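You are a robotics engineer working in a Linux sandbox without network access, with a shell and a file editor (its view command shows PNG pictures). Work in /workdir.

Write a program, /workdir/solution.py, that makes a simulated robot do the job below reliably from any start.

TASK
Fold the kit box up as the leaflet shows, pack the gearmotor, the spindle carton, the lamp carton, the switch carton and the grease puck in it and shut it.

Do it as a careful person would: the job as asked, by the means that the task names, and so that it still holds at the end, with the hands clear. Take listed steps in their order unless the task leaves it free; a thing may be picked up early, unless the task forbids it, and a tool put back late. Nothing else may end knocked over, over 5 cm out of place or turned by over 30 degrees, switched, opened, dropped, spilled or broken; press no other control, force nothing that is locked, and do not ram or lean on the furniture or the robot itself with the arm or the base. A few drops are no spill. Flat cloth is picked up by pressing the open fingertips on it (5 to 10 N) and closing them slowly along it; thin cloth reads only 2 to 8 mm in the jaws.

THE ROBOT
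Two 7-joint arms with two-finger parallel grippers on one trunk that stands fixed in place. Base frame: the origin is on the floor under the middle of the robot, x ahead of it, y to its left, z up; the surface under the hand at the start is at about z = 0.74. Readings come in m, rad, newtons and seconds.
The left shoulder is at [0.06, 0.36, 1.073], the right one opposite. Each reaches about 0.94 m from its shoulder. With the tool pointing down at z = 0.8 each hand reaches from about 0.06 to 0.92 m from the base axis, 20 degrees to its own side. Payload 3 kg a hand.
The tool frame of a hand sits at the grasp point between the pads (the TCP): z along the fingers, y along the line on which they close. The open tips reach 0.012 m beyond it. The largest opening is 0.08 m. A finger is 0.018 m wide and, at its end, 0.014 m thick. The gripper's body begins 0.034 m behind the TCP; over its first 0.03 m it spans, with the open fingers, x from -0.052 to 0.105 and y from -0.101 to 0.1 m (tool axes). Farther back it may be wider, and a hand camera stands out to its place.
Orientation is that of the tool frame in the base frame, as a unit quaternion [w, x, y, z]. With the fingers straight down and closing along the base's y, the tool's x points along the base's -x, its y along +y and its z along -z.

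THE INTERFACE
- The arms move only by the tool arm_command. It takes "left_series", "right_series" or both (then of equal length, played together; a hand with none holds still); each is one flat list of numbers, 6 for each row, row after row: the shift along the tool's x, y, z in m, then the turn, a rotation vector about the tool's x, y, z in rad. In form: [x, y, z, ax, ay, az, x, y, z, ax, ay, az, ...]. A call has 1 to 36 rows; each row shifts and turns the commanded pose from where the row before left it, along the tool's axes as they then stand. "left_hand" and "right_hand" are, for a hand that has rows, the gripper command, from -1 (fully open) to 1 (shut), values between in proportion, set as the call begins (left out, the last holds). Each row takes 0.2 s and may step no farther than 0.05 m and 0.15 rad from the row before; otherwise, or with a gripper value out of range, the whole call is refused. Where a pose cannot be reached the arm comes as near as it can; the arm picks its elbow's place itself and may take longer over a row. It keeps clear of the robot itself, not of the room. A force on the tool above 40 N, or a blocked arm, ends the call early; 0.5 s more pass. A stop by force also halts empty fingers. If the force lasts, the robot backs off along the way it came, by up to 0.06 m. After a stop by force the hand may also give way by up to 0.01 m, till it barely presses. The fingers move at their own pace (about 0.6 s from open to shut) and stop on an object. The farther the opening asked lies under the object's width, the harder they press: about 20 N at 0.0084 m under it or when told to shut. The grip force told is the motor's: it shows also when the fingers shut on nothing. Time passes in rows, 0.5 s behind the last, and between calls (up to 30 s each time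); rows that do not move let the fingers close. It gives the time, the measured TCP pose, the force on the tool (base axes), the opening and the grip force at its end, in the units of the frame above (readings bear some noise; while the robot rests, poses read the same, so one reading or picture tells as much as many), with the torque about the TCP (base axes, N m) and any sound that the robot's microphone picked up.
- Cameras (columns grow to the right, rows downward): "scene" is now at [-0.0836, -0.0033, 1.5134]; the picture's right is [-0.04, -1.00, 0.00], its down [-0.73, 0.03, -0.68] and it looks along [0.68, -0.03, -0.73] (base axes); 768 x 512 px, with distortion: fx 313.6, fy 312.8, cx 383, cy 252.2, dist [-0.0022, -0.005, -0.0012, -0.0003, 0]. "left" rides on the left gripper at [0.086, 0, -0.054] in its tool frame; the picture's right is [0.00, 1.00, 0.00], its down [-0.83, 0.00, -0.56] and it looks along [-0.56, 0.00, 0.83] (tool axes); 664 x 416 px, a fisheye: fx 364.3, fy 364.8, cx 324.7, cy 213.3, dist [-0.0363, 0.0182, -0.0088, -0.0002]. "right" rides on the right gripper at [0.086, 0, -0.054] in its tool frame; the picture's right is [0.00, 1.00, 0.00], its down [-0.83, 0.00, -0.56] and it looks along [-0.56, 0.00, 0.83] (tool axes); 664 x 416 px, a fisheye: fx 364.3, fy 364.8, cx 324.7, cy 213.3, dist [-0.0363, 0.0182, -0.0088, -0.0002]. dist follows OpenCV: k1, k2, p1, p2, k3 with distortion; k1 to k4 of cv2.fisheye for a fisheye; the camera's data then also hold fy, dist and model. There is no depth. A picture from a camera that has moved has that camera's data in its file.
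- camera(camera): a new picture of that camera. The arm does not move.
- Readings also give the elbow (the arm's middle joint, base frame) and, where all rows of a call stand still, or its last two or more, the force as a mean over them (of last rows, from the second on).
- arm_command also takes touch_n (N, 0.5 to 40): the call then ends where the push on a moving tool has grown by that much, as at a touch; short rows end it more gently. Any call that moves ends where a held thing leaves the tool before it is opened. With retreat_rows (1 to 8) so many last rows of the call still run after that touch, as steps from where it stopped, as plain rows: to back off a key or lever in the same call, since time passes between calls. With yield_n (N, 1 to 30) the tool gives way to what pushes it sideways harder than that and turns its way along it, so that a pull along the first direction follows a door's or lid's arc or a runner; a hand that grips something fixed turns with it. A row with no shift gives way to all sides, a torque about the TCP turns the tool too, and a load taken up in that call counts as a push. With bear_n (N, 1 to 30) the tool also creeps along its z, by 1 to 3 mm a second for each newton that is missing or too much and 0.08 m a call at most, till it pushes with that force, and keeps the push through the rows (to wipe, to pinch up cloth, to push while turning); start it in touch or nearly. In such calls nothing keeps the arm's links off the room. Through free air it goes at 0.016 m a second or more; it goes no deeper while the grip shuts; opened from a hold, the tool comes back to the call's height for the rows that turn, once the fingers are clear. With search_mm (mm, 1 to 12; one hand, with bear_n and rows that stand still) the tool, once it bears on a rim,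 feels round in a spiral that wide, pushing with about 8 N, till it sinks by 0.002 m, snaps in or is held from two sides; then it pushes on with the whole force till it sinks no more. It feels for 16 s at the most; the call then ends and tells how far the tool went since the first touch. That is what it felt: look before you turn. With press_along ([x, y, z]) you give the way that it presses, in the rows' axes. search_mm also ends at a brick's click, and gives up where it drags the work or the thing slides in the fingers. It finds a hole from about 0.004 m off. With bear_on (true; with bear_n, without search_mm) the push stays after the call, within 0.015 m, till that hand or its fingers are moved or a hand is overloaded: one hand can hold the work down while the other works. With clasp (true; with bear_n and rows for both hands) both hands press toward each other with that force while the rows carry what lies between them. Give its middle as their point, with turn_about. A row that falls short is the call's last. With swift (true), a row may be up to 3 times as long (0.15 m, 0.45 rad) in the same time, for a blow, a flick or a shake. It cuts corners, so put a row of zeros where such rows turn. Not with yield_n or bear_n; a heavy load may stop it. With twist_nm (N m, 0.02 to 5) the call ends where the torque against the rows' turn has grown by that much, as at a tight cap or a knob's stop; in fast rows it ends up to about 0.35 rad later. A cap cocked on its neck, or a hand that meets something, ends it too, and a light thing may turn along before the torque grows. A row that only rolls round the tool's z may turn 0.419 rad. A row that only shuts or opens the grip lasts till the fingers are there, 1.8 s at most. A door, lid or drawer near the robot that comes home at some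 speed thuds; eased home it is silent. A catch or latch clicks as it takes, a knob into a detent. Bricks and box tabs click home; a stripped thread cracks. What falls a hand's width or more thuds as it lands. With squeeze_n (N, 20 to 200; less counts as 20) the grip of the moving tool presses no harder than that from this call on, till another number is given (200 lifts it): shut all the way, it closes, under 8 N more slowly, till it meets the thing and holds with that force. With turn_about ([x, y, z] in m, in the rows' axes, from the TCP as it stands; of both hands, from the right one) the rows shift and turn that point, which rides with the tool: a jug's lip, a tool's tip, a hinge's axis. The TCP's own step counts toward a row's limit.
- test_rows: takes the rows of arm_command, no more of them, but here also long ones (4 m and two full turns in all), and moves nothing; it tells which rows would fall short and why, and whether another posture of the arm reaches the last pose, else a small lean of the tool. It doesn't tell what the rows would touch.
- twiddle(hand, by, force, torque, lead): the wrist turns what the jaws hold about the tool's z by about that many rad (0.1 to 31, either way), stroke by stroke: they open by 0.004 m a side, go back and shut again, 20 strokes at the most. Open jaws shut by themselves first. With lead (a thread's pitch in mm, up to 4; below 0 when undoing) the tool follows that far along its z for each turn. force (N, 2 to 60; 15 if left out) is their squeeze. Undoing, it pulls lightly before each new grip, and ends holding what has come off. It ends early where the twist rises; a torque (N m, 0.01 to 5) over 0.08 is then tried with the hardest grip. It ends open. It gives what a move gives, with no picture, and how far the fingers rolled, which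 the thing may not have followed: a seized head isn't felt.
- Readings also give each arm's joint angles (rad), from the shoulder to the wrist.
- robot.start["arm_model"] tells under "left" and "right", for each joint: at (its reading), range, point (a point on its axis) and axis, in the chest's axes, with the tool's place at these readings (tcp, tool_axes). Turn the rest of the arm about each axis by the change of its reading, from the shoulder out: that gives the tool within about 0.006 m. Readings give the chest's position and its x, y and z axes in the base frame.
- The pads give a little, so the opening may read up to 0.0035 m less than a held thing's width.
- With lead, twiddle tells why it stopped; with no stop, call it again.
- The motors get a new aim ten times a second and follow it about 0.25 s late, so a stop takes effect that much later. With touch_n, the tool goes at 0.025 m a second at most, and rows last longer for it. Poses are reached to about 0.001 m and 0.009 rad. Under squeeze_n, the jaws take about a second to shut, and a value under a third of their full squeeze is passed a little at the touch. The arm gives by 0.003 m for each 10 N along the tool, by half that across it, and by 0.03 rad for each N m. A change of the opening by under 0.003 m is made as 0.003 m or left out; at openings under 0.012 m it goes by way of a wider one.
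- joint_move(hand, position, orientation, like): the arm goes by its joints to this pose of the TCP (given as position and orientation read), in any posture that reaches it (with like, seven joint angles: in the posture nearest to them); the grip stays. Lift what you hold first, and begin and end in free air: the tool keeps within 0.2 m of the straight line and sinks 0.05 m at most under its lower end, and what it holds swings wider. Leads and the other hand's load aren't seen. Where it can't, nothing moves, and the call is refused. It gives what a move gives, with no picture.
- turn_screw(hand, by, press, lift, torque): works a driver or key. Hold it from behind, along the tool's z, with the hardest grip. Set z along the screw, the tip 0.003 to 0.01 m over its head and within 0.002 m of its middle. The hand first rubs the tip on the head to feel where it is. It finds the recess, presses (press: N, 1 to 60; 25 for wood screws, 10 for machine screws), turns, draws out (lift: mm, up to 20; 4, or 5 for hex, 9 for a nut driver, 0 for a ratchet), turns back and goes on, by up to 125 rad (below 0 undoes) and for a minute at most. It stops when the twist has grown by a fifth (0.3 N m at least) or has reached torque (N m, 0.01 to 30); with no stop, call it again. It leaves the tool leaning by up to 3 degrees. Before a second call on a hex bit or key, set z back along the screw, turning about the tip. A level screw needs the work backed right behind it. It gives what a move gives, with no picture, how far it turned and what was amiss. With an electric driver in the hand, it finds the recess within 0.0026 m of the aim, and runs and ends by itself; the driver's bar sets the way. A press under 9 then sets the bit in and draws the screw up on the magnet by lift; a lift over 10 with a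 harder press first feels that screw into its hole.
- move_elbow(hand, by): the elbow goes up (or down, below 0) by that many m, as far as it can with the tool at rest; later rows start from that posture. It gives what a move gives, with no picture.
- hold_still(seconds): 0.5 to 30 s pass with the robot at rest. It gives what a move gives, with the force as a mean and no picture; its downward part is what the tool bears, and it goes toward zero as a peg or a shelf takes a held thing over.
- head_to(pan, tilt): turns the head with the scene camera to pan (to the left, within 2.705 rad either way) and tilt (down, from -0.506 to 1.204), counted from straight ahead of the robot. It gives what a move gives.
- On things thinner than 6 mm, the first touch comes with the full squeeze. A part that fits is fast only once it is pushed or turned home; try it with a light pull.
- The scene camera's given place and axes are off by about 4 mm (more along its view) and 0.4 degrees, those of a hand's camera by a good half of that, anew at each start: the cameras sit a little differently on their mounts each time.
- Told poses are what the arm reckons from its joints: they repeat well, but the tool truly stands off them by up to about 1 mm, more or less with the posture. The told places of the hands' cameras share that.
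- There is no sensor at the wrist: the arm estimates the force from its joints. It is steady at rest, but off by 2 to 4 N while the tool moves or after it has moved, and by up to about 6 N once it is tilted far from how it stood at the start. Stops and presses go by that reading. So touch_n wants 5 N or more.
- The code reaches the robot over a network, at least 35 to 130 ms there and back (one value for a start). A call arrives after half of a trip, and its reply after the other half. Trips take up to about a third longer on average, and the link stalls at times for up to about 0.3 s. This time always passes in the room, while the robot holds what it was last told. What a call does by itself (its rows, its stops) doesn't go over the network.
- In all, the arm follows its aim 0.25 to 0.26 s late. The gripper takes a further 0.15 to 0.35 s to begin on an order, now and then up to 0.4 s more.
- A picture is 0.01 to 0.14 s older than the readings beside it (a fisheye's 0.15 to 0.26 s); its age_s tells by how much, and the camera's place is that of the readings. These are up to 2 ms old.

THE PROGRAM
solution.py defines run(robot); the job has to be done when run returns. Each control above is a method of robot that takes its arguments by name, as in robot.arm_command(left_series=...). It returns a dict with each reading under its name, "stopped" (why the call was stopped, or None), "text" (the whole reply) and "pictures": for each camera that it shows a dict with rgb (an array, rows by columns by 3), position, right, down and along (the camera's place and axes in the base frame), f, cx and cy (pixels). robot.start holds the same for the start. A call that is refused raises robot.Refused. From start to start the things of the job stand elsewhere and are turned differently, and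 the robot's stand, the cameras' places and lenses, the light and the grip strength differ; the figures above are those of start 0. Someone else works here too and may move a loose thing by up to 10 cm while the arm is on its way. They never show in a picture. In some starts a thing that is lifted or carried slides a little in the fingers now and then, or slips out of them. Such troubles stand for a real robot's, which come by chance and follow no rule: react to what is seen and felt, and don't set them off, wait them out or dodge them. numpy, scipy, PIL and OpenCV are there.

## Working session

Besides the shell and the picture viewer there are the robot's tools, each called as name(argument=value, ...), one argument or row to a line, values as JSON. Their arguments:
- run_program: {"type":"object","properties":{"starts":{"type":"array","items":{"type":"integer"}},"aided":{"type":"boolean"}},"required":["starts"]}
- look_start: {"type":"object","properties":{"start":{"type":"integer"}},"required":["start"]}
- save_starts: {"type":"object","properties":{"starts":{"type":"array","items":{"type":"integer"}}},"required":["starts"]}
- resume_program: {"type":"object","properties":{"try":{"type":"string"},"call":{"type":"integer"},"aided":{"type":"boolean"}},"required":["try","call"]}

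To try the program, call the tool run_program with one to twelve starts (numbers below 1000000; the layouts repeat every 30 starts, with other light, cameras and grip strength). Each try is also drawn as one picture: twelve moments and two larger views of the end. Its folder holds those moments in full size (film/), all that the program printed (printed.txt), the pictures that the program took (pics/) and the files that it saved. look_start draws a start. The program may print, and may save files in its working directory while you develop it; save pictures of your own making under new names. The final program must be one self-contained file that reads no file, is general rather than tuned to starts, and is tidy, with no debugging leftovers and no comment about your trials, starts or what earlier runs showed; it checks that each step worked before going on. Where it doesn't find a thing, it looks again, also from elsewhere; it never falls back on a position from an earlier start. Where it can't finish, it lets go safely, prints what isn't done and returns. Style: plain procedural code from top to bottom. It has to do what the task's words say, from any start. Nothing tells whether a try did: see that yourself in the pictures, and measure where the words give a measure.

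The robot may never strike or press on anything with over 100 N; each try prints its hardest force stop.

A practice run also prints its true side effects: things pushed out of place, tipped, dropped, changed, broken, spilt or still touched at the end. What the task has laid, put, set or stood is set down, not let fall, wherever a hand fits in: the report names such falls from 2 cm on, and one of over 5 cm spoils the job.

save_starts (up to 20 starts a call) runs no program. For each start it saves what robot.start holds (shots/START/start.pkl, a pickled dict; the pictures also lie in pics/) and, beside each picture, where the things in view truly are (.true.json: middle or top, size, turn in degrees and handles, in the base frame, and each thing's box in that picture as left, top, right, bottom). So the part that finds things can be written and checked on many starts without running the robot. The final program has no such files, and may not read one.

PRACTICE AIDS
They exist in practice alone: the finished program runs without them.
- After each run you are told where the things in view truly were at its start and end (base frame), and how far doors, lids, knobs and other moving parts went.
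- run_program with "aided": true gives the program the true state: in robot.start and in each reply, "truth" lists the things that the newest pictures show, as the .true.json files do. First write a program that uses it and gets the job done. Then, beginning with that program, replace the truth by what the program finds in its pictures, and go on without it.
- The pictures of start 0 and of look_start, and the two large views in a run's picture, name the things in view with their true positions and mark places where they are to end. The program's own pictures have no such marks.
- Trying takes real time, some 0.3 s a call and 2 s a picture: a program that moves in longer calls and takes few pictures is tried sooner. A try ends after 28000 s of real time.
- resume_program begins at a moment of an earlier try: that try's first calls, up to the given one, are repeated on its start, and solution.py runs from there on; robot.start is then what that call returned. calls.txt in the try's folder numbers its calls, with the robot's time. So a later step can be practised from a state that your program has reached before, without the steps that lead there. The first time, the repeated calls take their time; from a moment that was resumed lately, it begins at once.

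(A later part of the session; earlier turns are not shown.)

```bash
cd /workdir && cat src/3_parts.py src/4_carry.py
```

```text
# ---------------------------------------------------------------- the parts: where they are

# name: length, width and height; hue; height of the grip; place in the box (x, y, yaw)
PARTS = {
    "gearmotor": ((66, 50, 33), 73, 17, (-37, 46, 90)),
    "spindle carton": ((54, 54, 34), -120, 24, (39, 53, 90)),
    "lamp carton": ((68, 32, 32), 79, 22, (49, -42, 90)),
    "switch carton": ((54, 34, 22), 32, 19, (-51, -40, 0)),
    "grease puck": ((42, 42, 30), 172, 20, (4, -36, 0)),
}
COMPASS = np.array([heading(angle) for angle in range(0, 360, 12)])


def solid(name, place, size, bottom=0.0):
    """Points whose hull is the part, from some height up."""
    length, width, height = size
    ring = COMPASS * width / 2
    if name == "gearmotor":
        points = np.r_[ring + bottom * UP, ring + 20 * UP, block((-32, 32), (-4, 4), [21]), [height * UP]]
    elif name == "grease puck":
        points = np.r_[ring + bottom * UP, ring + height * UP]
    else:
        points = block((-length / 2, length / 2), (-width / 2, width / 2), (0, height))
    origin, axes = frame_of(place)
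    return points @ axes.T + origin


def disc(picture, width):
    """A round brush that is about so many mm wide on the table."""
    size = int(width * 0.4 * picture["f"] / picture["origin"][2]) * 2 + 1
    return cv2.getStructuringElement(cv2.MORPH_ELLIPSE, (size, size))


def colour_mask(name, picture):
    """The pixels of the part's colour, with the table as the measure of grey."""
    shade = np.log((cv2.GaussianBlur(picture["rgb"].astype(np.float32), (0, 0), 0.7) + 6) / (table_colour(picture) + 6))
    red, green, blue = np.moveaxis(shade, -1, 0)
    tint = (red - green) + 1j * ((red + green) / 2 - blue)
    in_hue = abs(wrap(np.degrees(np.angle(tint)) - PARTS[name][1])) < (22 if 0 < PARTS[name][1] < 90 else 40)
    if name != "gearmotor":
        return (in_hue & (abs(tint) > (0.55 if name == "lamp carton" else 0.3))).astype(np.uint8)
    vivid = cv2.morphologyEx((abs(tint) > 0.5).astype(np.uint8), cv2.MORPH_OPEN, disc(picture, 5))
    mask = in_hue & (abs(tint) > 0.13) | (shade.mean(2) > 0.5) & ~card_pixels(picture)
    return cv2.morphologyEx(mask.astype(np.uint8), cv2.MORPH_OPEN, disc(picture, 6))


def card_pixels(picture):
    mask = np.zeros(picture["rgb"].shape[:2], np.uint8)
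    for outline in outlines(state["box"], state["angles"]):
        rim = np.concatenate([np.linspace(a, b, 6) for a, b in zip(outline, np.roll(outline, -1, 0))])
        cv2.fillPoly(mask, [np.round(project(picture, rim).clip(-3000, 3000)).astype(np.int32)], 1)
    return cv2.dilate(mask, disc(picture, 14)) > 0
# ---------------------------------------------------------------- picking up and setting down

# Where the hands work low down round the box: ranges of x and y in the box frame.
WORK_ROOM = [((-270, 215), (-230, 390)), ((-125, 125), (-250, 505)), ((-35, 35), (-350, 0))]


def fixture_heights():
    """The leaflet leans back from its foot."""
    return np.cumsum(state["fixtures"], axis=0).clip(0, 45) * 2.0 * CELL + 25 * state["fixtures"]


def height_map(without=None):
    """How high things stand on each cell of the plan, widened by a margin."""
    level = fixture_heights()
    for name, (place, size) in state["items"].items():
        if name != without:
            level[drawn([hull(solid(name, place, size))])] = size[2] + BOARD
    for name, (origin, axes) in panel_frames(state["box"], state["angles"]).items():
        rim = RIMS[name][:, 0]
        points = np.concatenate([rim + (rim.mean(0) - rim) * share for share in np.arange(0, 1, 0.07)]) @ axes.T + origin
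        column, row = np.round(cells(points)).astype(int).T
        np.maximum.at(level, (row.clip(0, len(PLAN_X) - 1), column.clip(0, len(PLAN_Y) - 1)), points[:, 2])
    return cv2.dilate(level.astype(np.float32), cv2.getStructuringElement(cv2.MORPH_ELLIPSE, (5, 5)))


def hand_points(opening):
    """Points of the hand in tool axes; those behind the fingertips stand out by a margin."""
    fingers = [block((-9, 0, 9), [side * (opening / 2 + y) for side in (-1, 1) for y in ys], [z])
               for ys, z in (((2, 8, FINGER), 12), ([18], -10), ([26], -22))]
    return np.concatenate(fingers + [
        block((-30, -15, 0, 15, 30), range(-105, 106, 15), [-30]), block((-55, -42), (-16, 0, 16), [-34]),
        block((75, 95, 115), (-24, -8, 8, 24), (-36, -85)), block((-55, 55), range(-100, 101, 25), [-110])])


def headroom(pose, points, level):
    spots = points @ pose[1].T + pose[0]
    return (spots[:, 2] - value_at(level, spots)).min()


def reachable(hand, pose):
    wrist = pose[0] - 207 * pose[1][:, 2] - SHOULDER * [1, OUTWARD[hand], 1]
    roll = (yaw_of(hand, pose[1]) - np.degrees(np.arctan2(wrist[1], wrist[0]))) * OUTWARD[hand]
    return np.hypot(*wrist[:2]) > 320 and np.linalg.norm(wrist) < 790 and -195 < roll < 105


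def fly(hand, goal, load=None, opening=None):
    """Go to a pose over all that stands in the way. A load is kept as low as it can be."""
    start = state["aim"][hand]
    level, points, margin = height_map(load), hand_points(OPEN), 60
    if load:
        points, margin = np.r_[hand_points(state["grip"]["width"]), state["grip"]["points"]], 14
        level = cv2.dilate(level, np.ones((7, 7)))
    yaws = yaw_of(hand, start[1]), yaw_of(hand, goal[1])
    ends = [(pose[0], turn(UP, -yaw) @ pose[1]) for pose, yaw in zip((start, goal), yaws)]
    count = 2 + int(max(np.linalg.norm(goal[0] - start[0]) / 22, abs(yaws[1] - yaws[0]) / 6))
    path = []
    for share in np.linspace(0, 1, count):
        position, rotation = between(*ends, share)
        path.append((position, turn(UP, np.interp(share, [0, 1], yaws)) @ rotation))
    needed = np.array([pose[0][2] + max(0, margin - headroom(pose, points, level)) for pose in path])
    steps = np.arange(count)
    heights = [(needed - 16 * np.maximum(abs(steps - i) - 1, 0)).max() for i in steps]
    path = [shifted(pose, (height - pose[0][2]) * UP) for pose, height in zip(path, heights)]
    return move({hand: path + ([] if load else [goal])}, None if opening is None else {hand: opening}, step=30)


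def grasps(name, level):
    """The ways to take a part as (cost, hand, pose, width, opening), the best first.

    A cost under 100 means an upright grip across its width, fit for packing it.
    """
    (x, y, yaw), size = state["items"][name]
    found = []
    turns = range(0, 360, 15) if name == "grease puck" else (0, 180) if name == "gearmotor" else range(0, 360, 90)
    for hand in HANDS:
        for angle in turns if y * OUTWARD[hand] > -150 else []:
            width = size[1] if angle % 180 == 0 else size[0]
            for lean in (0, -12, 12, -22, 22, -32, 32, -40, 40):
                pose = np.array([x, y, PARTS[name][2]]), tool(yaw + angle) @ turn([0, 1, 0], lean)
                for room in (24, 12):
                    opening = min(OPEN, width + room)
                    if reachable(hand, pose) and reachable(hand, shifted(pose, 75 * UP)) and \
                            headroom(pose, hand_points(opening), level) > 1:
                        cost = 100 * (lean != 0 or width > size[1]) + abs(lean) + 30 * (opening - width < 20) \
                            + abs(yaw_of(hand, pose[1]) + 45 * OUTWARD[hand]) / 10 + 20 * (y * OUTWARD[hand] < 0)
                        found.append((cost, hand, pose, width, opening))
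    return sorted(found, key=lambda grasp: grasp[0])


def park(hands=HANDS):
    for hand in hands:
        if np.linalg.norm(state["aim"][hand][0] - parked(hand)[0]) > 1:
            fly(hand, parked(hand), opening=OPEN)
            straighten_arm(hand)


def survey_parts(names):
    """Find parts from the head; those that it misses, with the hands' cameras."""
    park()
    missing = list(names)
    for camera in ("scene",) + HANDS:
        if missing:
            picture = lay_out(take_picture(camera))
            missing = [name for name in missing if not find_part(name, picture)]
    if missing:
        raise Unfinished(f"the {missing[0]} is not to be seen")


def pick_up(name):
    """Take a part, looking at it on the way down. Gives the grip, with the part's points in tool axes."""
    for _ in range(8):
        level = height_map(name)
        options = grasps(name, level)
        if not options:
            raise Unfinished(f"no grip on the {name} is within reach")
        _, hand, pose, _, opening = options[0]
        park([other for other in HANDS if other != hand])
        fly(hand, shifted(pose, 75 * UP), opening=opening)
        if not find_part(name, lay_out(take_picture(hand))):
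            survey_parts([name])
            continue
        options = [grasp for grasp in grasps(name, level) if grasp[1] == hand and grasp[4] <= opening + 1
                   and np.linalg.norm(grasp[2][0] - pose[0]) < 20 and np.trace(grasp[2][1].T @ pose[1]) > 2.85]
        if not options:
            continue
        cost, _, pose, width, _ = options[0]
        move({hand: shifted(pose, 45 * UP)})
        if move({hand: pose}, step=5, touch_n=8) and find_part(name, lay_out(take_picture(hand))) and \
                np.linalg.norm(state["items"][name][0][:2] - pose[0][:2]) < 6:
            move({hand: pose}, {hand: width - 3 if "carton" in name else width - 6})
            if abs(reading(hand, "width") * 1000 - width + 1.5) < 4 and reading(hand, "gripper_force") > 4:
                points = (solid(name, *state["items"][name]) - pose[0]) @ pose[1]
                state["grip"] = dict(hand=hand, pose=pose, width=width, upright=cost < 100, points=points)
                return state["grip"]
        move({hand: state["aim"][hand]}, {hand: opening})
        move({hand: shifted(pose, 75 * UP)}, step=20)
    raise Unfinished(f"the {name} could not be gripped")


def set_down(name, goal):
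    """Carry the held part to a tool pose and let go of it there. False if it was lost on the way."""
    hand, width = state["grip"]["hand"], state["grip"]["width"]
    held = fly(hand, goal, name) and reading(hand, "gripper_force") > 4
    if held:
        take_picture(hand)
        move({hand: shifted(goal, 40 * UP)} if state["aim"][hand][0][2] > goal[0][2] + 40 else {hand: state["aim"][hand]}, step=15)
        move({hand: shifted(goal, -0.5 * UP)}, step=5, touch_n=8)
    move({hand: state["aim"][hand]}, {hand: width + 8})
    move({hand: shifted(state["aim"][hand], 75 * UP)}, step=20)
    if not (held and find_part(name, lay_out(take_picture(hand)))):
        survey_parts([name])
    return held


def move_aside(name, busy):
    """Set the held part down on the nearest free spot outside the busy cells."""
    grip = state["grip"]
    hand, (position, rotation) = grip["hand"], grip["pose"]
    others = drawn([hull(solid(other, *state["items"][other])) for other in state["items"] if other != name])
    level, points = height_map(name), hand_points(grip["width"] + 8)
    reach = np.linalg.norm(PLAN - SHOULDER * [1, OUTWARD[hand], 0], axis=-1)
    free = (distance_to(busy) > 48) & (distance_to(~state["table"]) > 55) & (distance_to(state["fixtures"]) > 110) \
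        & (reach > 345) & (reach < 750)
    cost = np.linalg.norm(PLAN - position * [1, 1, 0], axis=-1) + 8 * np.maximum(85 - distance_to(others), 0)
    for spot in PLAN[free][np.argsort(cost[free])][::7]:
        goal = spot + position[2] * UP, rotation
        if reachable(hand, goal) and headroom(goal, points, level) > 1:
            return set_down(name, goal)
    set_down(name, grip["pose"])
    raise Unfinished(f"there is no free spot for the {name}")


def work_room(places, stations):
    """The cells that the card sweeps through these places and the hands need at these stations."""
    shapes = [outline for place in places for outline in outlines(place, state["angles"])]
    for origin, axes in map(frame_of, places):
        shapes.append(hull(np.r_[block((-160, 160), (150, 200), [0]), block((-125, 125), [-205], [0])] @ axes.T + origin))
    for origin, axes in map(frame_of, stations):
        shapes += [hull(block(xs, ys, [0]) @ axes.T + origin) for xs, ys in WORK_ROOM]
    return drawn(shapes)


def clear(busy):
    """Move every part out of the busy cells."""
    for _ in range(12):
        gaps = distance_to(busy)
        inside = [name for name, item in state["items"].items() if value_at(gaps, solid(name, *item)).min() < 10]
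        if not inside:
            return
        name = min(inside, key=lambda name: min([grasp[0] for grasp in grasps(name, height_map(name))], default=np.inf))
        pick_up(name)
        move_aside(name, busy)
    raise Unfinished("the parts could not be cleared from round the box")


def is_packed(name):
    origin, axes = frame_of(state["box"])
    return np.abs((solid(name, *state["items"][name]) - origin) @ axes)[:, :2].max() < 97


def pack(name):
    """Put a part on its place in the box; one that lies awkwardly is first set down nearer."""
    x, y, yaw = PARTS[name][3]
    for _ in range(5):
        grip = pick_up(name)
        if not grip["upright"]:
            move_aside(name, work_room([], [state["box"]]))
            continue
        goal = at([x, y, grip["pose"][0][2] + BOARD], tool(-yaw * OUTWARD[grip["hand"]]))
        if set_down(name, goal) and is_packed(name):
            return
    raise Unfinished(f"the {name} is not in the box")
```

```bash
cd /workdir && cat src/5_fold.py
```

```text
# ---------------------------------------------------------------- folding

def holding(x, y, rotation, opening=0.0):
    """A way to pin the card to the table with the fingertips."""
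    return dict(point=np.array([x, y, BOARD]), rotation=rotation, opening=opening,
                part=tip_corner(rotation, -UP, opening))


def hold_pose(hold, above, place=None):
    """The pose that far above the card. Below zero the arm's give turns depth into force."""
    return at(hold["point"] + above * UP, hold["rotation"], hold["part"], place)


def let_go(hand, hold):
    move({hand: [hold_pose(hold, 4), hold_pose(hold, 20)]}, step=10)


def fold_panel(name, pusher, hold, offset, lifting, pushing, to, dwell):
    """Fold a single panel: lift it by its edge, then push it far over, as it springs back by half.

    The other hand pins the card. The pusher meets the panel offset along its edge, with one
    rotation for lifting and another for pushing.
    """
    holder = HANDS[1 - HANDS.index(pusher)]
    _, hinge_point, direction, outline = PANELS[name]
    out = heading(direction)
    hinge = out[:2] @ hinge_point
    length = max(np.array(outline) @ out[:2]) - hinge
    aside = offset * abs(np.cross(out, UP))
    corner = tip_corner(lifting, -UP - 0.3 * out)
    angle = state["angles"].get(name, 0.0)

    def finger(outward, height, rotation=lifting):
        return at(outward * out + aside + height * UP, rotation, corner)

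    def beside(angle):
        return finger(hinge + length * cos(angle) + 6, max(2, length * sin(angle) - 10), pushing)

    openings = {pusher: 0, holder: hold["opening"]}
    if angle > 15:
        travel({pusher: beside(min(angle, 45)), holder: hold_pose(hold, 6)}, 100, openings)
        move({holder: hold_pose(hold, -11)}, step=3)
    else:
        edge = hinge + length
        travel({pusher: finger(edge + 4, 8), holder: hold_pose(hold, 6)}, 100, openings)
        move({pusher: finger(edge + 4, -2.5), holder: hold_pose(hold, -11)}, step=3)
        pinned, floor = where(holder, hold["part"]), where(pusher, corner)[2]
        move({pusher: finger(edge - 5.4, floor - 1.5)}, step=3)
        aim = floor - 1.5 - max(0, where(pusher, corner)[2] - floor - 0.4)
        move({pusher: finger(edge - 12, aim)}, step=3)
        caught = where(pusher, corner)
        give = (where(holder, hold["part"]) - pinned) @ out
        bite = caught @ out - (edge - 12)
        hinge = caught @ out - length

        def lifted(angle):
            under = np.interp(angle, [0, 10], [0, 125 / length])
            return finger(hinge + (length - bite) * cos(angle) - under * sin(angle) - give * (1 - cos(angle)),
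                          caught[2] + (aim - caught[2] + under) * cos(angle) + (length - 0.8 * bite) * sin(angle))

        angle = 21.3
        move({pusher: [lifted(a) for a in np.linspace(0, 45, 9)]}, step=4)
        back = [lifted(a) for a in np.linspace(45, angle, 4)[1:]]
        hinge -= give
        move({pusher: back + [finger(hinge + length * cos(angle) + 6, length * sin(angle) + 1), beside(angle)]}, step=6)

    first = min(angle, 45)
    lean = np.degrees(np.arcsin(-pushing[:, 2] @ out))

    def pushed(angle, lead, press):
        along, face = out * cos(angle) + UP * sin(angle), UP * cos(angle) - out * sin(angle)
        inset = out * sin(lean) + UP * cos(lean) if angle < 90 - lean else along
        point = hinge * out + aside + BOARD / 2 * (UP - face) + lead * face + (length - press) * along - 10 * inset
        upright = turn(np.cross(out, UP), np.interp(angle, [140, 175], [0, lean - 4]))
        return at(np.maximum(point, [-np.inf, -np.inf, 2]), upright @ pushing, corner)

    move({pusher: [pushed(a, np.interp(a, [first, first + 15, 110, 150], [0, 2.5, 3, 2]),
                          np.interp(a, [first - 1, first + 3, 60, 90], [0, 3, 3, 0]))
                   for a in [*np.arange(first, to, 5), to]]}, step=5)
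    wait(dwell)
    rest = 0.54 * to - 6
    away = finger(hinge + length * cos(rest) + 16, length * sin(rest) + 3, pushing)
    move({pusher: [pushed(a, -1, 0) for a in np.arange(to - 10, rest - 8, -10)] + [away]}, step=10)
    let_go(holder, hold)


def fold_far_side():
    fold_panel("far side", RIGHT, holding(-59, 15, tool(-30, -18, 9)), -15, tool(0, -3, -15), tool(20, 14, -15), 160, 3)


def fold_near_side():
    fold_panel("near side", LEFT, holding(52, -18, tool(180, 17, -15)), 18, tool(0, 3, 13), tool(0, -14, 13), 160, 3)


def fold_far_wing():
    fold_panel("far wing", LEFT, holding(-62, 235, tool(30, -18, -12)), 275, tool(0, -3, 15), tool(-20, 14, 17), 180, 2)


def fold_near_wing():
    fold_panel("near wing", RIGHT, holding(44, 277, tool(180, 17, 16)), 233, tool(0, 3, -13), tool(0, -14, -16), 180, 2)


def fold_flap():
    """Less far than the wings: its spring against the front wall is what keeps the lid shut."""
    fold_panel("flap", LEFT, holding(0, 200, tool(90, 0, -8)), 0, tool(-90, 12, -3), tool(-90, 8, 16), 125, 0.5)


def sweep_ear(hand, side, end):
    """Push an ear round with a fingertip that stays low on it, where it cannot jam."""
    def pushing(angle, above=0):
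        rotation = tool(0, side * np.interp(angle, [30, 90, 130], [9, 4, 0]), end * np.interp(angle, [45, 90], [4, 0]))
        height, wall = np.interp(angle, [15, 55], [12, 27]), np.interp(angle, [60, 150], [82, 72])
        along = np.array([-side * sin(angle), end * cos(angle), 0])
        face = np.array([-side * cos(angle), -end * sin(angle), 0])
        hinge = np.array([side * (96.5 + height * cos(wall) / sin(wall)), end * 98.2, height + above])
        girth = rotation @ (tip_corner(rotation, face) - TIP) @ face
        return at(hinge + np.interp(angle, [0, 90, 160], [36, 38, 32]) * along - (girth + 0.5) * face, rotation, TIP)

    travel({hand: pushing(-35)}, 90, {hand: 0})
    move({hand: [pushing(a) for a in range(-15, 166, 15)]}, step=8)
    move({hand: [pushing(a) for a in range(150, 69, -20)] + [pushing(70, 50)]}, step=15)


def nudge_side(hand, side):
    """Stand a side upright again after the work on its ears has spread it."""
    rotation = tool(0)
    corner = tip_corner(rotation, np.array([-side, 0, -1.0]))
    poses = [at([side * x, -70, z], rotation, corner) for x, z in ((122, 38), (96, 38), (104, 38), (112, 38), (115, 70))]
    travel({hand: poses[0]}, 70, {hand: 0})
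    move({hand: poses[1:]}, step=4)


def fold_ears(end, sides):
    """Turn in the ears at the back (end 1) or the front (end -1), the other hand pinning the card."""
    hand, holder = HANDS if end > 0 else HANDS[::-1]
    hold = holding(0, -150 if end > 0 else 160, tool(0, 5), OPEN)
    travel({holder: hold_pose(hold, 6), hand: at([0, 190 * end, 100], tool(0))}, 90, {holder: OPEN})
    move({holder: hold_pose(hold, -9)}, step=4)
    for side in sides:
        sweep_ear(hand, side, end)
        if end < 0:
            nudge_side(hand, side)
    let_go(holder, hold)


def raise_front_wall():
    """Lift the front panels by their edge with one finger, walk the other under it and raise them."""
    hold, opening = holding(0, 15, tool(0, 0, 10)), 20.0
    edge, length = -203.7, 102.2

    def finger(y, z, rotation, which=1, inset=0):
        corner = tip_corner(rotation, np.array([which, 1, -1.0]), opening) - [0, 0, inset]
        return at([which * (opening / 2 + FINGER), y, z], rotation, corner)

    first = tool(92, 12, 2)
    corner = tip_corner(first, np.array([1, 1, -1.0]), opening)
    travel({RIGHT: finger(edge - 4, 8, first), LEFT: hold_pose(hold, 6)}, 100, {RIGHT: opening, LEFT: 0})
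    move({RIGHT: finger(edge - 4, -2.5, first), LEFT: hold_pose(hold, -11)}, step=3)
    move({RIGHT: finger(edge + 7, where(RIGHT, corner)[2] - 2, first)}, step=3)
    hinge = where(RIGHT, corner)[1] + length

    def arc(angle, bite):
        return hinge - (length - bite) * cos(angle), 1 + (length - bite) * sin(angle)

    def raised(angle):
        rotation = tool(np.interp(angle, [13, 40], [84, 88]), np.interp(angle, [13, 40], [-20, -8]),
                        np.interp(angle, [15, 35], [0, -20]))
        return finger(*arc(angle, np.interp(angle, [13, 30], [5, 8])), rotation, -1, 16)

    move({RIGHT: [finger(*arc(a, 4.5), tool(np.interp(a, [0, 6], [92, 100]), np.interp(a, [2, 13], [12, -20]), 2))
                  for a in np.linspace(0, 13, 7)]}, step=4)
    move({RIGHT: finger(*arc(13, 4.5), tool(84, -20), -1, 16)}, step=4, spin=2.9)
    move({RIGHT: [raised(a) for a in range(15, 66, 5)]}, step=6)
    move({RIGHT: [finger(*arc(a, bite), tool(88, -8, -20), -1, 16)
                  for a, bite in ((55, 2), (45, 2), (35, 2), (26, 2), (24, -14))]}, step=10)
    let_go(LEFT, hold)


def roll_front_wall():
    """Stand the front wall up and roll the inner wall over the ears, then pinch the two together."""
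    hold, opening = holding(0, 165, tool(0, 5), OPEN), 44.0

    def standing(angle):
        along, face = np.array([0, -cos(angle), sin(angle)]), np.array([0, sin(angle), cos(angle)])
        reach = 102 * along - 10 * np.array([0, -sin(15), cos(15)]) if angle < 75 else 92 * along
        return at([0, -101.5, 1.5] + 1.5 * face + reach, tool(0, 0, -15), [0, opening / 2 + FINGER, 12])

    def rolling(angle):
        along, face = np.array([0, sin(angle), cos(angle)]), np.array([0, cos(angle), -sin(angle)])
        rotation = tool(0, 0, -np.interp(angle, [70, 125], [15, 6]))
        crease = np.array([0, -101.5 + 6.9 * sin(angle / 2), 49.6 + 6.9 * cos(angle / 2)])
        point = crease + np.interp(angle, [0, 50, 100], [38, 33, 27]) * along + 2 * face
        return at(point - abs(FINGER / 2 * rotation[:, 1] @ face) * face, rotation, [0, (opening + FINGER) / 2, 12])

    travel({LEFT: hold_pose(hold, 6), RIGHT: standing(18)}, 110, {LEFT: OPEN, RIGHT: opening})
    move({LEFT: hold_pose(hold, -9)}, step=4)
    move({RIGHT: [standing(a) for a in range(25, 91, 5)]}, step=10)
    move({RIGHT: [rolling(a) for a in range(10, 121, 10)]}, step=6)
    move({RIGHT: astride_wall(-98, 23)}, step=5)
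    move({RIGHT: astride_wall(-92, 23)}, {RIGHT: 26})
    for _ in range(3):
        if lock_front_wall(hold):
            break
    else:
        move({RIGHT: astride_wall(-105, 23)}, {RIGHT: OPEN})
    move({RIGHT: shifted(state["aim"][RIGHT], 80 * UP), LEFT: hold_pose(hold, 80)}, step=15)


def astride_wall(y, z):
    return at([0, y, z], tool(0))


def lock_front_wall(hold):
    """Pinch the double wall shut and press it down until its tabs click into their slots.

    The tabs rub on the base, so the arm helps the grip by pulling against the hand that pins the card.
    """
    state["heard"] = ""
    move({RIGHT: astride_wall(-94, 23), LEFT: hold_pose(hold, -9)}, {RIGHT: 0}, step=4)
    for y in range(-96, -115, -2):
        if reading(RIGHT, "width") < 0.0105:
            break
        move({RIGHT: astride_wall(y, 23)})
    move({RIGHT: astride_wall(-97.5, 23), LEFT: hold_pose(hold, 4)}, step=4)
    if reading(RIGHT, "width") > 0.012:
        return False
    move({RIGHT: [astride_wall(-97.5, 6), astride_wall(-97.5, 12)]}, step=3)
    move({RIGHT: astride_wall(-97.5, 12)}, {RIGHT: 30})
    move({RIGHT: [astride_wall(-97.5, 6)] * 2 + [astride_wall(-97.5, 23)]}, step=2)
    return "click" in state["heard"]


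def on_lid(wall, lid, along, outside=0.0):
    """A point along the lid and outside its middle plane, for given angles of back wall and lid."""
    slope = wall + lid
    return np.array([0, 101.5 + 48 * cos(wall) + along * cos(slope) + outside * sin(slope),
                     1.5 + 48 * sin(wall) + along * sin(slope) - outside * cos(slope)])


# slope of the lid, where along it the finger pushes, lean of the finger
LID_RISE = [(12, 183, 55), (20, 181, 70), (30, 175, 80), (40, 165, 84), (50, 150, 86), (60, 130, 86),
            (66, 112, 86), (72, 90, 86), (80, 72, 82), (90, 65, 74), (100, 65, 66)]


def under_lid(slope, along, lean, gap=0.0):
    """The finger under the lid. It slides toward the hinge, so that the back wall rises first."""
    rotation = tool(90, 0, lean)
    wall = min(90, slope - np.interp(slope, [0, 30, 100], [0, 10, 15]))
    if slope < 90 - lean:
        point = on_lid(wall, slope - wall, 194 + gap * cos(slope + lean), 1 + gap) + rotation @ TIP
    else:
        point = on_lid(wall, slope - wall, along, 1.5 + gap)
    return at(point, rotation, [9, 0, 12])


def raise_back_wall():
    """Lift the lid by its flap, get a finger under it and stand the back wall up to crease it."""
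    hold = holding(0, -45, tool(90, 0, 4))

    def on_flap(slope, off=0):
        flap, lid = slope + np.interp(slope, [0, 30], [70, 62]), min(0.4 * slope, 12)
        return at(on_lid(slope - lid, lid, 193) + (27 + off) * np.array([0, cos(flap), sin(flap)]), tool(0, 0, 90 - flap))

    travel({LEFT: on_flap(0, 30), RIGHT: hold_pose(hold, 6)}, 110, {LEFT: 36, RIGHT: 0})
    move({LEFT: on_flap(0), RIGHT: hold_pose(hold, -6)}, step=5)
    move({LEFT: on_flap(0)}, {LEFT: 0})
    move({LEFT: [on_flap(a) for a in (*range(5, 61, 5), 50, 40, 30, 20, 14)]}, step=20)
    move({LEFT: [on_flap(14)] * 3 + [on_flap(14, 45)]}, {LEFT: 44}, step=20)
    travel({LEFT: shifted(under_lid(7.5, 183, 45), 55 * heading(state["box"][2] + 90))}, 130, {LEFT: 0})
    move({LEFT: [under_lid(*stage) for stage in [(7.5, 183, 45)] + LID_RISE]}, step=12)
    move({LEFT: [under_lid(*stage) for stage in LID_RISE[-2:2:-1] + [(35, 175, 80), (35, 215, 80, 15)]]}, step=25)
    move({RIGHT: hold_pose(hold, 80)}, step=20)


def shut_lid():
    """Swing the lid over, steer its flap inside the front wall and press the lid down."""
    stop, steering, corner = tool(90, 0, -22), tool(90, 0, -8), [-9, 0, 12]

    def astride(slope, yaw=0, y=104, above=0):
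        """One finger on the lid and, once the hand is open, the other behind the back wall."""
        z = 49.5 + (1.5 + (101.5 - y + OPEN * cos(30)) * sin(slope)) / cos(slope) + above
        return at([0, y - OPEN / 2 * cos(30), z - OPEN / 2 * sin(30)], tool(yaw, 0, 30), TIP)

    def shoehorn(y, z):
        return at([0, y, z], steering, corner)

    behind = shifted(under_lid(14, 183, 58), 55 * heading(state["box"][2] + 90))
    travel({LEFT: behind, RIGHT: at([0, -112, 24], stop, corner)}, 210, {LEFT: 0, RIGHT: OPEN})
    move({RIGHT: at([0, -103, 24], stop, corner)}, step=5)
    move({LEFT: [under_lid(*stage) for stage in [(14, 183, 58)] + LID_RISE[1:]]}, step=15)
    over = [under_lid(a, np.interp(a, [100, 135], [65, 56]), np.interp(a, [100, 135], [66, 34])) for a in range(105, 136, 5)]
    move({LEFT: over + [astride(38, yaw, 106) for yaw in (90, 45, 0)]}, step=8)
    move({LEFT: astride(38, 0, 106)}, {LEFT: OPEN})
    move({RIGHT: [at([0, -170, 30], stop, corner), shoehorn(-170, 72)]}, step=20)
    move({LEFT: [astride(28, 0, 107), astride(24, 0, 106), astride(20)]}, step=6)
    move({RIGHT: [shoehorn(-135, 72), shoehorn(-86, 70)]}, step=6)
    move({LEFT: [astride(14), astride(8), astride(2)], RIGHT: [shoehorn(y, 54.5) for y in (-86, -86, -88)]}, step=3)
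    move({LEFT: astride(3), RIGHT: [shoehorn(-100, 56), shoehorn(-115, 70)]}, step=4)
    move({LEFT: [astride(3, 0, 108, 4), astride(3, 0, 110, 70), astride(3, 0, 160, 130)]}, step=15)
    flat = tool(90, 0, -5)
    pressing = [at([0, -75, z], flat, tip_corner(flat, -UP, OPEN)) for z in (85, 60, 48, 60, 160)]
    move({RIGHT: pressing[:3]}, step=5)
    move({RIGHT: pressing[3:]}, step=20)
```

```bash
cd /workdir && cat src/6_run.py src/dev.py; echo ------; cat x2.py; echo -----; cat vt.py; echo -----; cat d5.py; echo ----; cat h1.py; cat lg.sh
```

```text
# ---------------------------------------------------------------- the job

def find_box():
    """Survey the table from high up, and settle which hand is to work at the lid's end."""
    state["reply"] = state["robot"].head_to(pan=0.0, tilt=0.85)
    rest_at({hand: parked(hand) for hand in HANDS}, 300)
    for _ in range(2):
        scene = lay_out(take_picture("scene"))
        find_table(scene)
        state["box"] = search_box(scene, range(-180, 180, 3))
        if cos(state["box"][2]) > 0:
            break
        state["mirror"] = state["mirror"] * [1, -1, 1]
        state["aim"] = {hand: measured(hand) for hand in HANDS}
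    find_fixtures(scene)
    fit_box([scene])
    pictures = [scene] + [lay_out(take_picture(hand)) for hand in HANDS]
    if fit_box(pictures, reaches=(16, 8, 4, 3), calibrate=True) < 0.5:
        raise Unfinished("the flat box is not to be seen")
    find_table(lay_out(scene))
    find_fixtures(scene)


def choose_stations():
    """Where to fold the box, squared up: one place for the front end, one for all the rest.

    The near edges lie either well on the table or well past its edge, and the hands need room
    before the leaflet. Close to the robot, the front end must be clear of the right shoulder.
    """
    gaps = distance_to(state["fixtures"])
    far = np.array([[x, y, 0] for x, ys in ((194, (-120, -80)), (181, (-50, 10)), (165, (50, 100, 160)), (140, (200, 250)),
                                            (183, (300, 370))) for y in ys])
    options = []
    for x in [state["edge"] + 110, *np.arange(state["edge"] + 160, 606, 5)]:
        room = value_at(gaps, far + [x, -110, 0]).min()
        options.append((abs(x - 565) + 120 * (x < state["edge"] + 160) + 30 * max(0, 12 - room), x))
    x = min(options)[1]
    return np.array([x, -110.0, 0.0]), np.array([x, -110 + 1.4 * max(0, 560 - x), 0.0])


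def drag_way(goal):
    """Places through which the card is slid: first squared up and to the right depth, then sideways."""
    start = state["box"]
    pivot = np.array([0, 75, 0])
    squared = np.array([goal[0], (frame_of(start)[1] @ pivot)[1] + start[1] - pivot[1], goal[2]])
    return [a + (b - a) * share for a, b in ((start, squared), (squared, goal)) for share in np.linspace(0, 1, 7)[1:]]


def inspect(hinges=(), **expected):
    """Stand back and measure the box's place and the hinges that were worked on."""
    rest_at({hand: watching(hand) for hand in HANDS}, 235)
    pictures = [lay_out(take_picture(camera)) for camera in ("scene",) + HANDS]
    measure_box(pictures, hinges)


def cage(side, place, off=0.0):
    """Fingertips just over the table, in the notch beside the lid and in the opposite front corner."""
    points = {LEFT: [side * (120.5 + 16 * off), 166 + 7 * off, 0.6], RIGHT: [-side * (93 + 9 * off), -171.7 - 9 * off, 0.6]}
    rotations = {hand: tool(0, -10 * np.sign(point[0])) for hand, point in points.items()}
    return {hand: at(points[hand], rotation, tip_corner(rotation, -UP), place) for hand, rotation in rotations.items()}


def slide_flat_card(way):
    """Push the card along by its edges, as far as the hands can follow it. Gives the place it got to."""
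    level, points = fixture_heights(), hand_points(0)[18:]

    def within_reach(side):
        places = []
        for place in [state["box"]] + way:
            if not all(reachable(hand, pose) and reachable(hand, shifted(pose, 60 * UP))
                       and headroom(pose, points, level) > 0 for hand, pose in cage(side, place, 1).items()):
                break
            places.append(place)
        return places, side

    places, side = max(within_reach(-1), within_reach(1), key=lambda option: len(option[0]))
    if not places:
        raise Unfinished("the flat box is out of reach")
    outside = cage(side, places[0], 1)
    travel({hand: shifted(pose, 10 * UP) for hand, pose in outside.items()}, 150, {hand: 0 for hand in HANDS})
    move({hand: [pose, cage(side, places[0])[hand]] for hand, pose in outside.items()}, step=4)
    move({hand: [cage(side, place)[hand] for place in places] for hand in HANDS}, step=10, spin=3)
    move({hand: [pose, shifted(pose, 20 * UP)] for hand, pose in cage(side, places[-1], 0.5).items()}, step=6)
    return places[-1]


def slide_by_side(way):
    """Slide the box along by its standing near side."""
    grips = [at([-97.5, 0, 32], tool(90), place=place) for place in [state["box"]] + way]
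    travel({RIGHT: grips[0], LEFT: parked(LEFT)}, 200, {RIGHT: 44})
    move({RIGHT: grips[0]}, {RIGHT: 0})
    move({RIGHT: grips[1:]}, step=10, spin=3)
    move({RIGHT: grips[-1]}, {RIGHT: 44})
    return way[-1]


def bring_to(station, slack=1.0):
    """Slide the box to a station, unless it is there."""
    for _ in range(4):
        if (abs(state["box"] - station) < slack * np.array([5, 10, 2.5])).all():
            return
        way = drag_way(station)
        clear(work_room(way, [station]))
        slide = slide_by_side if state["angles"].get("near side", 0) > 60 else slide_flat_card
        state["box"], state["station"] = slide(way), station
        inspect()
        slack += 0.5
    raise Unfinished("the box could not be slid to where the hands can work on it")


def calibrate():
    """Refine the cameras' mounts on the flat card, seen from two sides by each hand."""
    pictures = []
    for yaw in (0, None):
        rest_at({hand: watching(hand, yaw) for hand in HANDS}, 235)
        pictures += [lay_out(take_picture(hand)) for hand in HANDS]
    fit_box(pictures + [lay_out(take_picture("scene"))], calibrate=True)


def fold(station, step, least):
    """Do a step until each of its hinges rests at its least angle or more."""
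    for _ in range(3):
        if state["angles"].get("near side", 0) > 60:
            bring_to(station, 2)
        step()
        inspect(least)
        if all(state["angles"].get(name, 0) >= angle for name, angle in least.items()):
            return
    raise Unfinished(f"the {' and the '.join(least)} would not stay folded")


def do_job():
    find_box()
    survey_parts(PARTS)
    main, front = choose_stations()
    state["station"] = main
    clear(work_room(drag_way(main), [main, front]))
    bring_to(main)
    calibrate()
    fold(main, fold_far_side, {"far side": 76})
    fold(main, fold_near_side, {"near side": 76})
    fold(main, lambda: fold_ears(1, (1, -1)), {"far back ear": 70, "near back ear": 70})
    fold(front, lambda: fold_ears(-1, (1, -1)), {"far front ear": 70, "near front ear": 70, "far side": 78, "near side": 78})
    fold(front, raise_front_wall, {"front wall": 12})
    fold(front, roll_front_wall, {"front wall": 85, "wall top": 80, "inner wall": 80})
    fold(main, fold_far_wing, {"far wing": 88})
    fold(main, fold_near_wing, {"near wing": 88})
    fold(main, fold_flap, {"flap": 50})
    fold(main, raise_back_wall, {"back wall": 10})
    for name in PARTS:
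        pack(name)
    inspect()
    shut_lid()
    inspect(["back wall", "lid", "flap"])


def run(robot):
    begin(robot)
    try:
        do_job()
    except (Unfinished, robot.Refused) as reason:
        print(f"Not finished: {reason}")


# ================================================================ development wrapper
import json, pickle, sys, time
from PIL import Image
np.set_printoptions(precision=2, suppress=True, linewidth=200)
D = dict(n=0, T={}, dry=False, tag='', last={}, look=0)
LOG = open('log.txt', 'w'); JL = open('joints.txt', 'w')
def log(*a): print(*a, file=LOG, flush=True)
def tagnow():
    f = sys._getframe(2); skip = ('move', 'travel', 'wait', 'take_picture', 'rest_at', 'call', '<lambda>', '<listcomp>', '<dictcomp>', 'straighten_arm', 'fly')
    while f.f_back and f.f_code.co_name in skip: f = f.f_back
    return f"{f.f_code.co_name}:{f.f_lineno}"
def true_box():
    b = D['T']['kit box']; m = state['mirror'][1]
    return np.array([b['centre'][0]*1000, b['centre'][1]*1000*m, b['yaw'] if m > 0 else wrap(180-b['yaw'])])
def true_angles():
    A = {}
    for n, t in D['T'].items():
        if 'now' in t:
            a, b = ('near', 'far') if state['mirror'][1] > 0 else ('far', 'near')
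            k = n[8:].replace('left', a).replace('right', b).replace('lid ', '')
            A[k] = t['now']
    return A
def short(n): return ''.join(w[0] for w in n.split()) if ' ' in n else n
def true_item(name):
    t = D['T'][name]; m = state['mirror'][1]
    return np.array([t['centre'][0]*1000, t['centre'][1]*1000*m, t['yaw']*m])
class Proxy:
    def __init__(s, robot):
        s.robot = robot; s.start = robot.start; s.Refused = robot.Refused; s.note(robot.start)
    def note(s, r):
        for t in r.get('truth') or []: D['T'][t['name']] = t
    def __getattr__(s, name):
        def call(**k):
            D['tag'] = tag = tagnow()
            try: r = getattr(s.robot, name)(**k)
            except s.Refused as e:
                log(f"[{D['n']}] {tag} {name} REFUSED {e}"); raise
            D['n'] += 1; s.note(r); n = D['n']
            if name == 'camera':
                p = r['pictures'][k['camera']]
                if not D['dry']:
                    Image.fromarray(p['rgb']).save(f'p{n}.png')
                    pickle.dump(dict(pic={a: b for a, b in p.items() if a != 'rgb'}, truth=r.get('truth'), known=dict(D['T']), camera=k['camera'], tag=tag, look=D['look'],
                                     state={a: b for a, b in state.items() if a not in ('robot', 'heard', 'reply')}, reply={a: b for a, b in state['reply'].items() if a not in ('pictures', 'truth')}), open(f'p{n}.pkl', 'wb'))
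                if r.get('truth'):
                    A = true_angles(); ch = {a: v for a, v in A.items() if abs(v-D['last'].get(a, 0)) >= 1.5}; D['last'].update(ch)
                    if ch: log(f"[{n}] pic {k['camera']} TRUE", ' '.join(f'{short(a)}={v:.0f}' for a, v in ch.items()))
            elif 'left_position' in r:
                print(json.dumps([n, tag, list(r['left_joint angles']), list(r['right_joint angles']), 'other arm' in r['text'], r['left_width'], r['right_width']], default=lambda a: a.tolist()), file=JL, flush=True)
                old = state['reply']; state['reply'] = r; t = f"[{n}] {tag} {'' if name == 'arm_command' else name} t={r['time']:.0f}"
                for h in HANDS:
                    if arm(h)+'_series' in k or k.get('hand') == arm(h):
                        p = where(h) if 'box' in state else measured(h)[0]
                        t += f" {h[0]}:{np.round(p, 1)} F{np.round(np.array(reading(h, 'ft_force'))*state['mirror']).astype(int)} w{reading(h, 'width')*1e3:.1f}"
                        if abs(reading(h, 'gripper_force')) > 2 and reading(h, 'width') > 0.002: t += f" g{reading(h, 'gripper_force'):.0f}"
                        if name == 'joint_move': t += f" q{np.round(reading(h, 'joint angles'), 2)} from {np.round(old[arm(h)+'_joint angles'], 2)}"
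                state['reply'] = old
                if r['stopped']: t += ' STOP '+str(r['stopped'])[:100]
                log(t, ' '.join(l for l in r['text'].split('\n') if not l.startswith(('time', 'left_', 'right_', 'chest', 'head', 'left joints', 'right joints', 'truth', 'pictures', 'stop')))[:200])
            return r
        return call

real_run = run
def use_truth(items=True, box=True):
    global find_part, measure_box
    def fp(name, picture):
        if name not in D['T']: return False
        state['items'][name] = true_item(name), PARTS[name][0]; return True
    def mb(pictures, hinges):
        state['angles'] = true_angles(); state['box'] = true_box(); q = fit_box(pictures) if not D['dry'] else 1
        log('BOX', state['box'], 'true', true_box(), 'quality %.2f' % q)
    if items: find_part = fp
    if box: measure_box = mb
def resume(robot, blob):
    import base64, zlib
    robot = Proxy(robot); begin(robot); d = pickle.loads(zlib.decompress(base64.b64decode(blob)))
    state.update(d['state']); D['T'] = {**d['known'], **D['T']}; D['last'] = true_angles()
    state['aim'] = {h: measured(h) for h in HANDS}
def peek(cam='scene'):
    take_picture(cam); log('   box', true_box(), {short(a): round(v) for a, v in true_angles().items() if abs(v) > 3})
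------
def run(robot):
    use_truth(); real_run(Proxy(robot))
-----
"""offline vision helpers"""
import glob,pickle,json,os,numpy as np,cv2
from PIL import Image
for f in sorted(glob.glob('/workdir/src/[0-9]_*.py')): exec(compile(open(f).read(),f,'exec'))
np.set_printoptions(precision=2,suppress=True,linewidth=200)
class One:
    def __init__(s,p): s.p=p
    def camera(s,camera): return {'pictures':{camera:s.p}}
def shot(n,cam='scene'):
    r=pickle.load(open(f'/workdir/shots/{n}/start.pkl','rb')); R=One(r['pictures'][cam]); R.start=r; begin(R)
    p=take_picture(cam); p['T']={t['name']:t for t in json.load(open(f'/workdir/shots/{n}/pics/000_{cam}.true.json'))['things']}
    return p
def saved(run,n,keep=False):
    d=pickle.load(open(f'/workdir/runs/{run}/p{n}.pkl','rb')); q=dict(d['pic'],rgb=np.array(Image.open(f'/workdir/runs/{run}/p{n}.png')))
    if not keep: state.clear(); state.update(d['state'])
    state['robot']=One(q); state['reply']=d['reply']
    cam=d['camera'] if d['camera']=='scene' else arm(d['camera'])
    p=take_picture(cam); p['T']=d['known']; p['truth']=d['truth']; p['tag']=d['tag']; p['n']=n; p['look']=d['look']
    return p
def show(ims,cols,scale=1,f='/workdir/v/a.png'):
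    ims=[np.clip(i,0,255).astype(np.uint8) for i in ims]; ims=[np.dstack([i]*3) if i.ndim==2 else i for i in ims]
    ims=[cv2.resize(i,None,fx=scale,fy=scale,interpolation=cv2.INTER_AREA if scale<1 else cv2.INTER_CUBIC) for i in ims]
    h=max(i.shape[0] for i in ims); w=max(i.shape[1] for i in ims); rows=-(-len(ims)//cols); M=np.zeros((rows*h,cols*w,3),np.uint8)
    for k,i in enumerate(ims): M[k//cols*h:k//cols*h+i.shape[0],k%cols*w:k%cols*w+i.shape[1]]=i
    Image.fromarray(M).save(f)
-----
"""whole job on the dry robot: python3 d5.py STARTS VERBOSE"""
import sys; from fake import *
import cv2; from PIL import Image
m=load(); L=pickle.load(open('/tmp/lay.pkl','rb')); st=m.state
REST={'far side':84,'near side':84,'far back ear':89,'near back ear':89,'far front ear':89,'near front ear':89,'front wall':90,'wall top':90,'inner wall':90,'far wing':98,'near wing':98,'flap':63,'back wall':27,'lid':2}
HID={'gearmotor':0}
def job(s,v):
    R=Fake(s,v); R.tag=lambda:m.D['tag']; d=L[s]; T=d['T']; mir=1 if m.cos(T['kit box']['yaw'])>0 else -1; W={}; ev=[]
    for n in m.PARTS:
        t=T[n]; W[n]=np.array([t['centre'][0]*1e3,t['centre'][1]*1e3*mir,t['yaw']*mir])
    W0=dict(W); rep=R.reply
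    def reply(text=''):
        r=rep(text)
        for h in H: r[h+'_gripper_force']=10
        if 'name' in m.D and R.w[m.arm(m.D['hand'])]<m.D['w']: r[m.arm(m.D['hand'])+'_width']=(m.D['w']-1.5)/1000
        return r
    R.reply=reply
    def find_box():
        m.rest_at({h:m.parked(h) for h in H},300)
        st['mirror']=np.array([1.,mir,1]); st['aim']={h:m.measured(h) for h in H}
        fl=(lambda a:a) if mir>0 else (lambda a:a[:,::-1])
        b=T['kit box']; st.update(edge=d['edge'],table=fl(d['table']),fixtures=fl(d['fix']).copy(),box=np.array([b['centre'][0]*1e3,b['centre'][1]*1e3*mir,b['yaw'] if mir>0 else m.wrap(180-b['yaw'])])); m.D['b0']=st['box']
    def find_part(n,p): st['items'][n]=W[n],m.PARTS[n][0]; return True
    def measure_box(p,hinges):
        for h in hinges: st['angles'][h]=REST[h] if not(h=='front wall' and len(hinges)==1) else 22
    def grasps(n,level):
        g=G(n,level)
        if g: m.D.update(name=n,hand=g[0][1],w=g[0][3])
        return g
    def set_down(n,goal):
        g=st['grip']; Rr=goal[1]@g['pose'][1].T; old=W[n]; W[n]=np.r_[goal[0][:2],old[2]+np.degrees(np.arctan2(Rr[1,0],Rr[0,0]))]
        lean=np.degrees(np.arccos(min(1,-goal[1][2,2])))
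        ev.append(f"{n[:3]}{g['hand'][0].upper()}{'' if lean<1 else '/%.0f'%lean}"+('' if abs(goal[0][2]-g['pose'][0][2])>1 else '>%.0f'%np.linalg.norm(W[n][:2]-old[:2]))); 
        if abs(goal[0][2]-g['pose'][0][2])<1: m.D.setdefault('moves',[]).append((n,old,W[n]))
        return SD(n,goal)
    m.D['moves']=[]; m.D.pop('name',0)
    m.find_box=find_box; m.find_part=find_part; m.measure_box=measure_box; m.calibrate=lambda:0; m.lay_out=lambda p:p; m.grasps=grasps; m.set_down=set_down
    m.real_run(m.Proxy(R))
    o=R.out; c=np.min([a[2] for a in o],0); e=max(a[3] for a in o)*1e3; Q=np.array(R.Q)
    box=st['box']; st['box']=m.D['b0']; st['angles']={}; main,front=m.choose_stations(); sweep=m.work_room(m.drag_way(main)+[front],[]); gap=m.distance_to(st['fixtures'])[sweep].min()
    print(s,'x0 %d st %d,%d gap %d'%(st['edge'],main[0],front[1],gap),'aa%d ha%d hh%d tab%d lim%d'%tuple(c[:5]),'ERR%d'%e if e>1 else '','n',R.n,'t',int(R.t),' '.join(ev),flush=True)
    im=np.zeros(sweep.shape+(3,),np.uint8); im[st['table']]=60; im[m.work_room([],[main])]+=30; im[sweep]+=30; im[st['fixtures']]=(200,60,60)
    for n in W0: im[m.drawn([m.hull(m.solid(n,W0[n],m.PARTS[n][0]))])]=(80,160,255)
    for n,a,b in m.D['moves']: im[m.drawn([m.hull(m.solid(n,b,m.PARTS[n][0]))])]=(255,220,60); cv2.line(im,*[tuple(int(k) for k in m.cells(p)) for p in (a,b)],(255,255,255))
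    return im[::-1,::-1][70:,30:-30][::2,::2]
G=m.grasps; SD=m.set_down
ims=[job(s,int(sys.argv[2])) for s in eval(sys.argv[1])]
while len(ims)%5: ims.append(ims[0]*0)
Image.fromarray(np.vstack([np.hstack(ims[i:i+5]) for i in range(0,len(ims),5)])).save('/workdir/v/'+(sys.argv[3] if len(sys.argv)>3 else 'a')+'.png')
----
"""hinge vision on saved inspections: h1.py RUN.."""
import sys,time; from vt import *
def sh(n): return ''.join(w[0] for w in n.split()) if ' ' in n else n
def tang(T):
    a,b=('near','far') if state['mirror'][1]>0 else ('far','near')
    return {n[8:].replace('left',a).replace('right',b).replace('lid ',''):t['now'] for n,t in T.items() if 'now' in t}
STEP={'fold_far_side':{'far side':84,'far front ear':-12,'far back ear':-12},'fold_near_side':{'near side':83,'near front ear':-10,'near back ear':-10},
 'back':{'far side':76,'near side':74,'far back ear':87,'near back ear':87},'front':{'far side':84,'near side':83,'far front ear':87,'near front ear':87},
 'raise':{'front wall':22},'roll':{'inner wall':90,'far side':89,'near side':89},'fwing':{'far wing':97},'nwing':{'near wing':96},'flap':{'flap':63},'bw':{'back wall':26,'lid':1},'shut':{'back wall':88,'lid':93},'':{}}
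for run in sys.argv[1:]:
    ns=sorted(int(f.split('/p')[-1][:-4]) for f in glob.glob(f'runs/{run}/p*.pkl')); log=open(f'runs/{run}/log.txt').read().split('\n'); last=0
    for n in ns:
        p=saved(run,n)
        if not(p['tag'].startswith('inspect') and p['camera']=='scene'): continue
        P=[lay_out(p)]+[lay_out(saved(run,n+k,True)) for k in(1,2)]; T=P[2]['T']; A=tang(T); m=state['mirror'][1]; b=T['kit box']
        tb=np.array([b['centre'][0]*1e3,b['centre'][1]*1e3*m,b['yaw'] if m>0 else wrap(180-b['yaw'])])
        tags=' '.join(l.split()[1] for l in log if l.startswith('[') and last<int(l[1:l.index(']')])<n); last=n; old=dict(state['angles']); g=lambda k:old.get(k,0)
        step='shut' if 'shut_lid' in tags else 'bw' if 'raise_back' in tags else 'roll' if 'roll_front' in tags else 'raise' if 'raise_front' in tags else 'front' if 'nudge' in tags else 'back' if 'sweep_ear' in tags else '' if 'fold_panel' not in tags else \
            'fold_far_side' if g('far side')<76 and g('near side')<20 else 'fold_near_side' if g('far back ear')<30 else 'fwing' if g('far wing')<88 else 'nwing' if g('near wing')<88 else 'flap'
        if g('back wall')>80 and step=='': state['angles']['back wall']=A['back wall']
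        if step=='shut': state['angles']['flap']=86
        t=time.time(); q=measure_box(P,STEP[step]); t=time.time()-t
        print(run[:3]+run[9:],n,step,'q%.2f'%q,'d',(state['box']-tb).round(1),' '.join(f"{sh(k)}={state['angles'][k]:.0f}/{A.get(k,0):.0f}" for k in STEP[step]),'%.1fs'%t,flush=True)
#!/bin/bash
# lg.sh RUN PATTERN
grep -E "${2:-.}" /workdir/runs/$1/log.txt | sed -E 's/ t=[0-9.]+//; s/\[ +/[/g; s/ +\]/]/g; s/  +/ /g; s/ w0.0//g; s/\. / /g; s/\.\]/]/g' | cut -c1-${3:-170}
```

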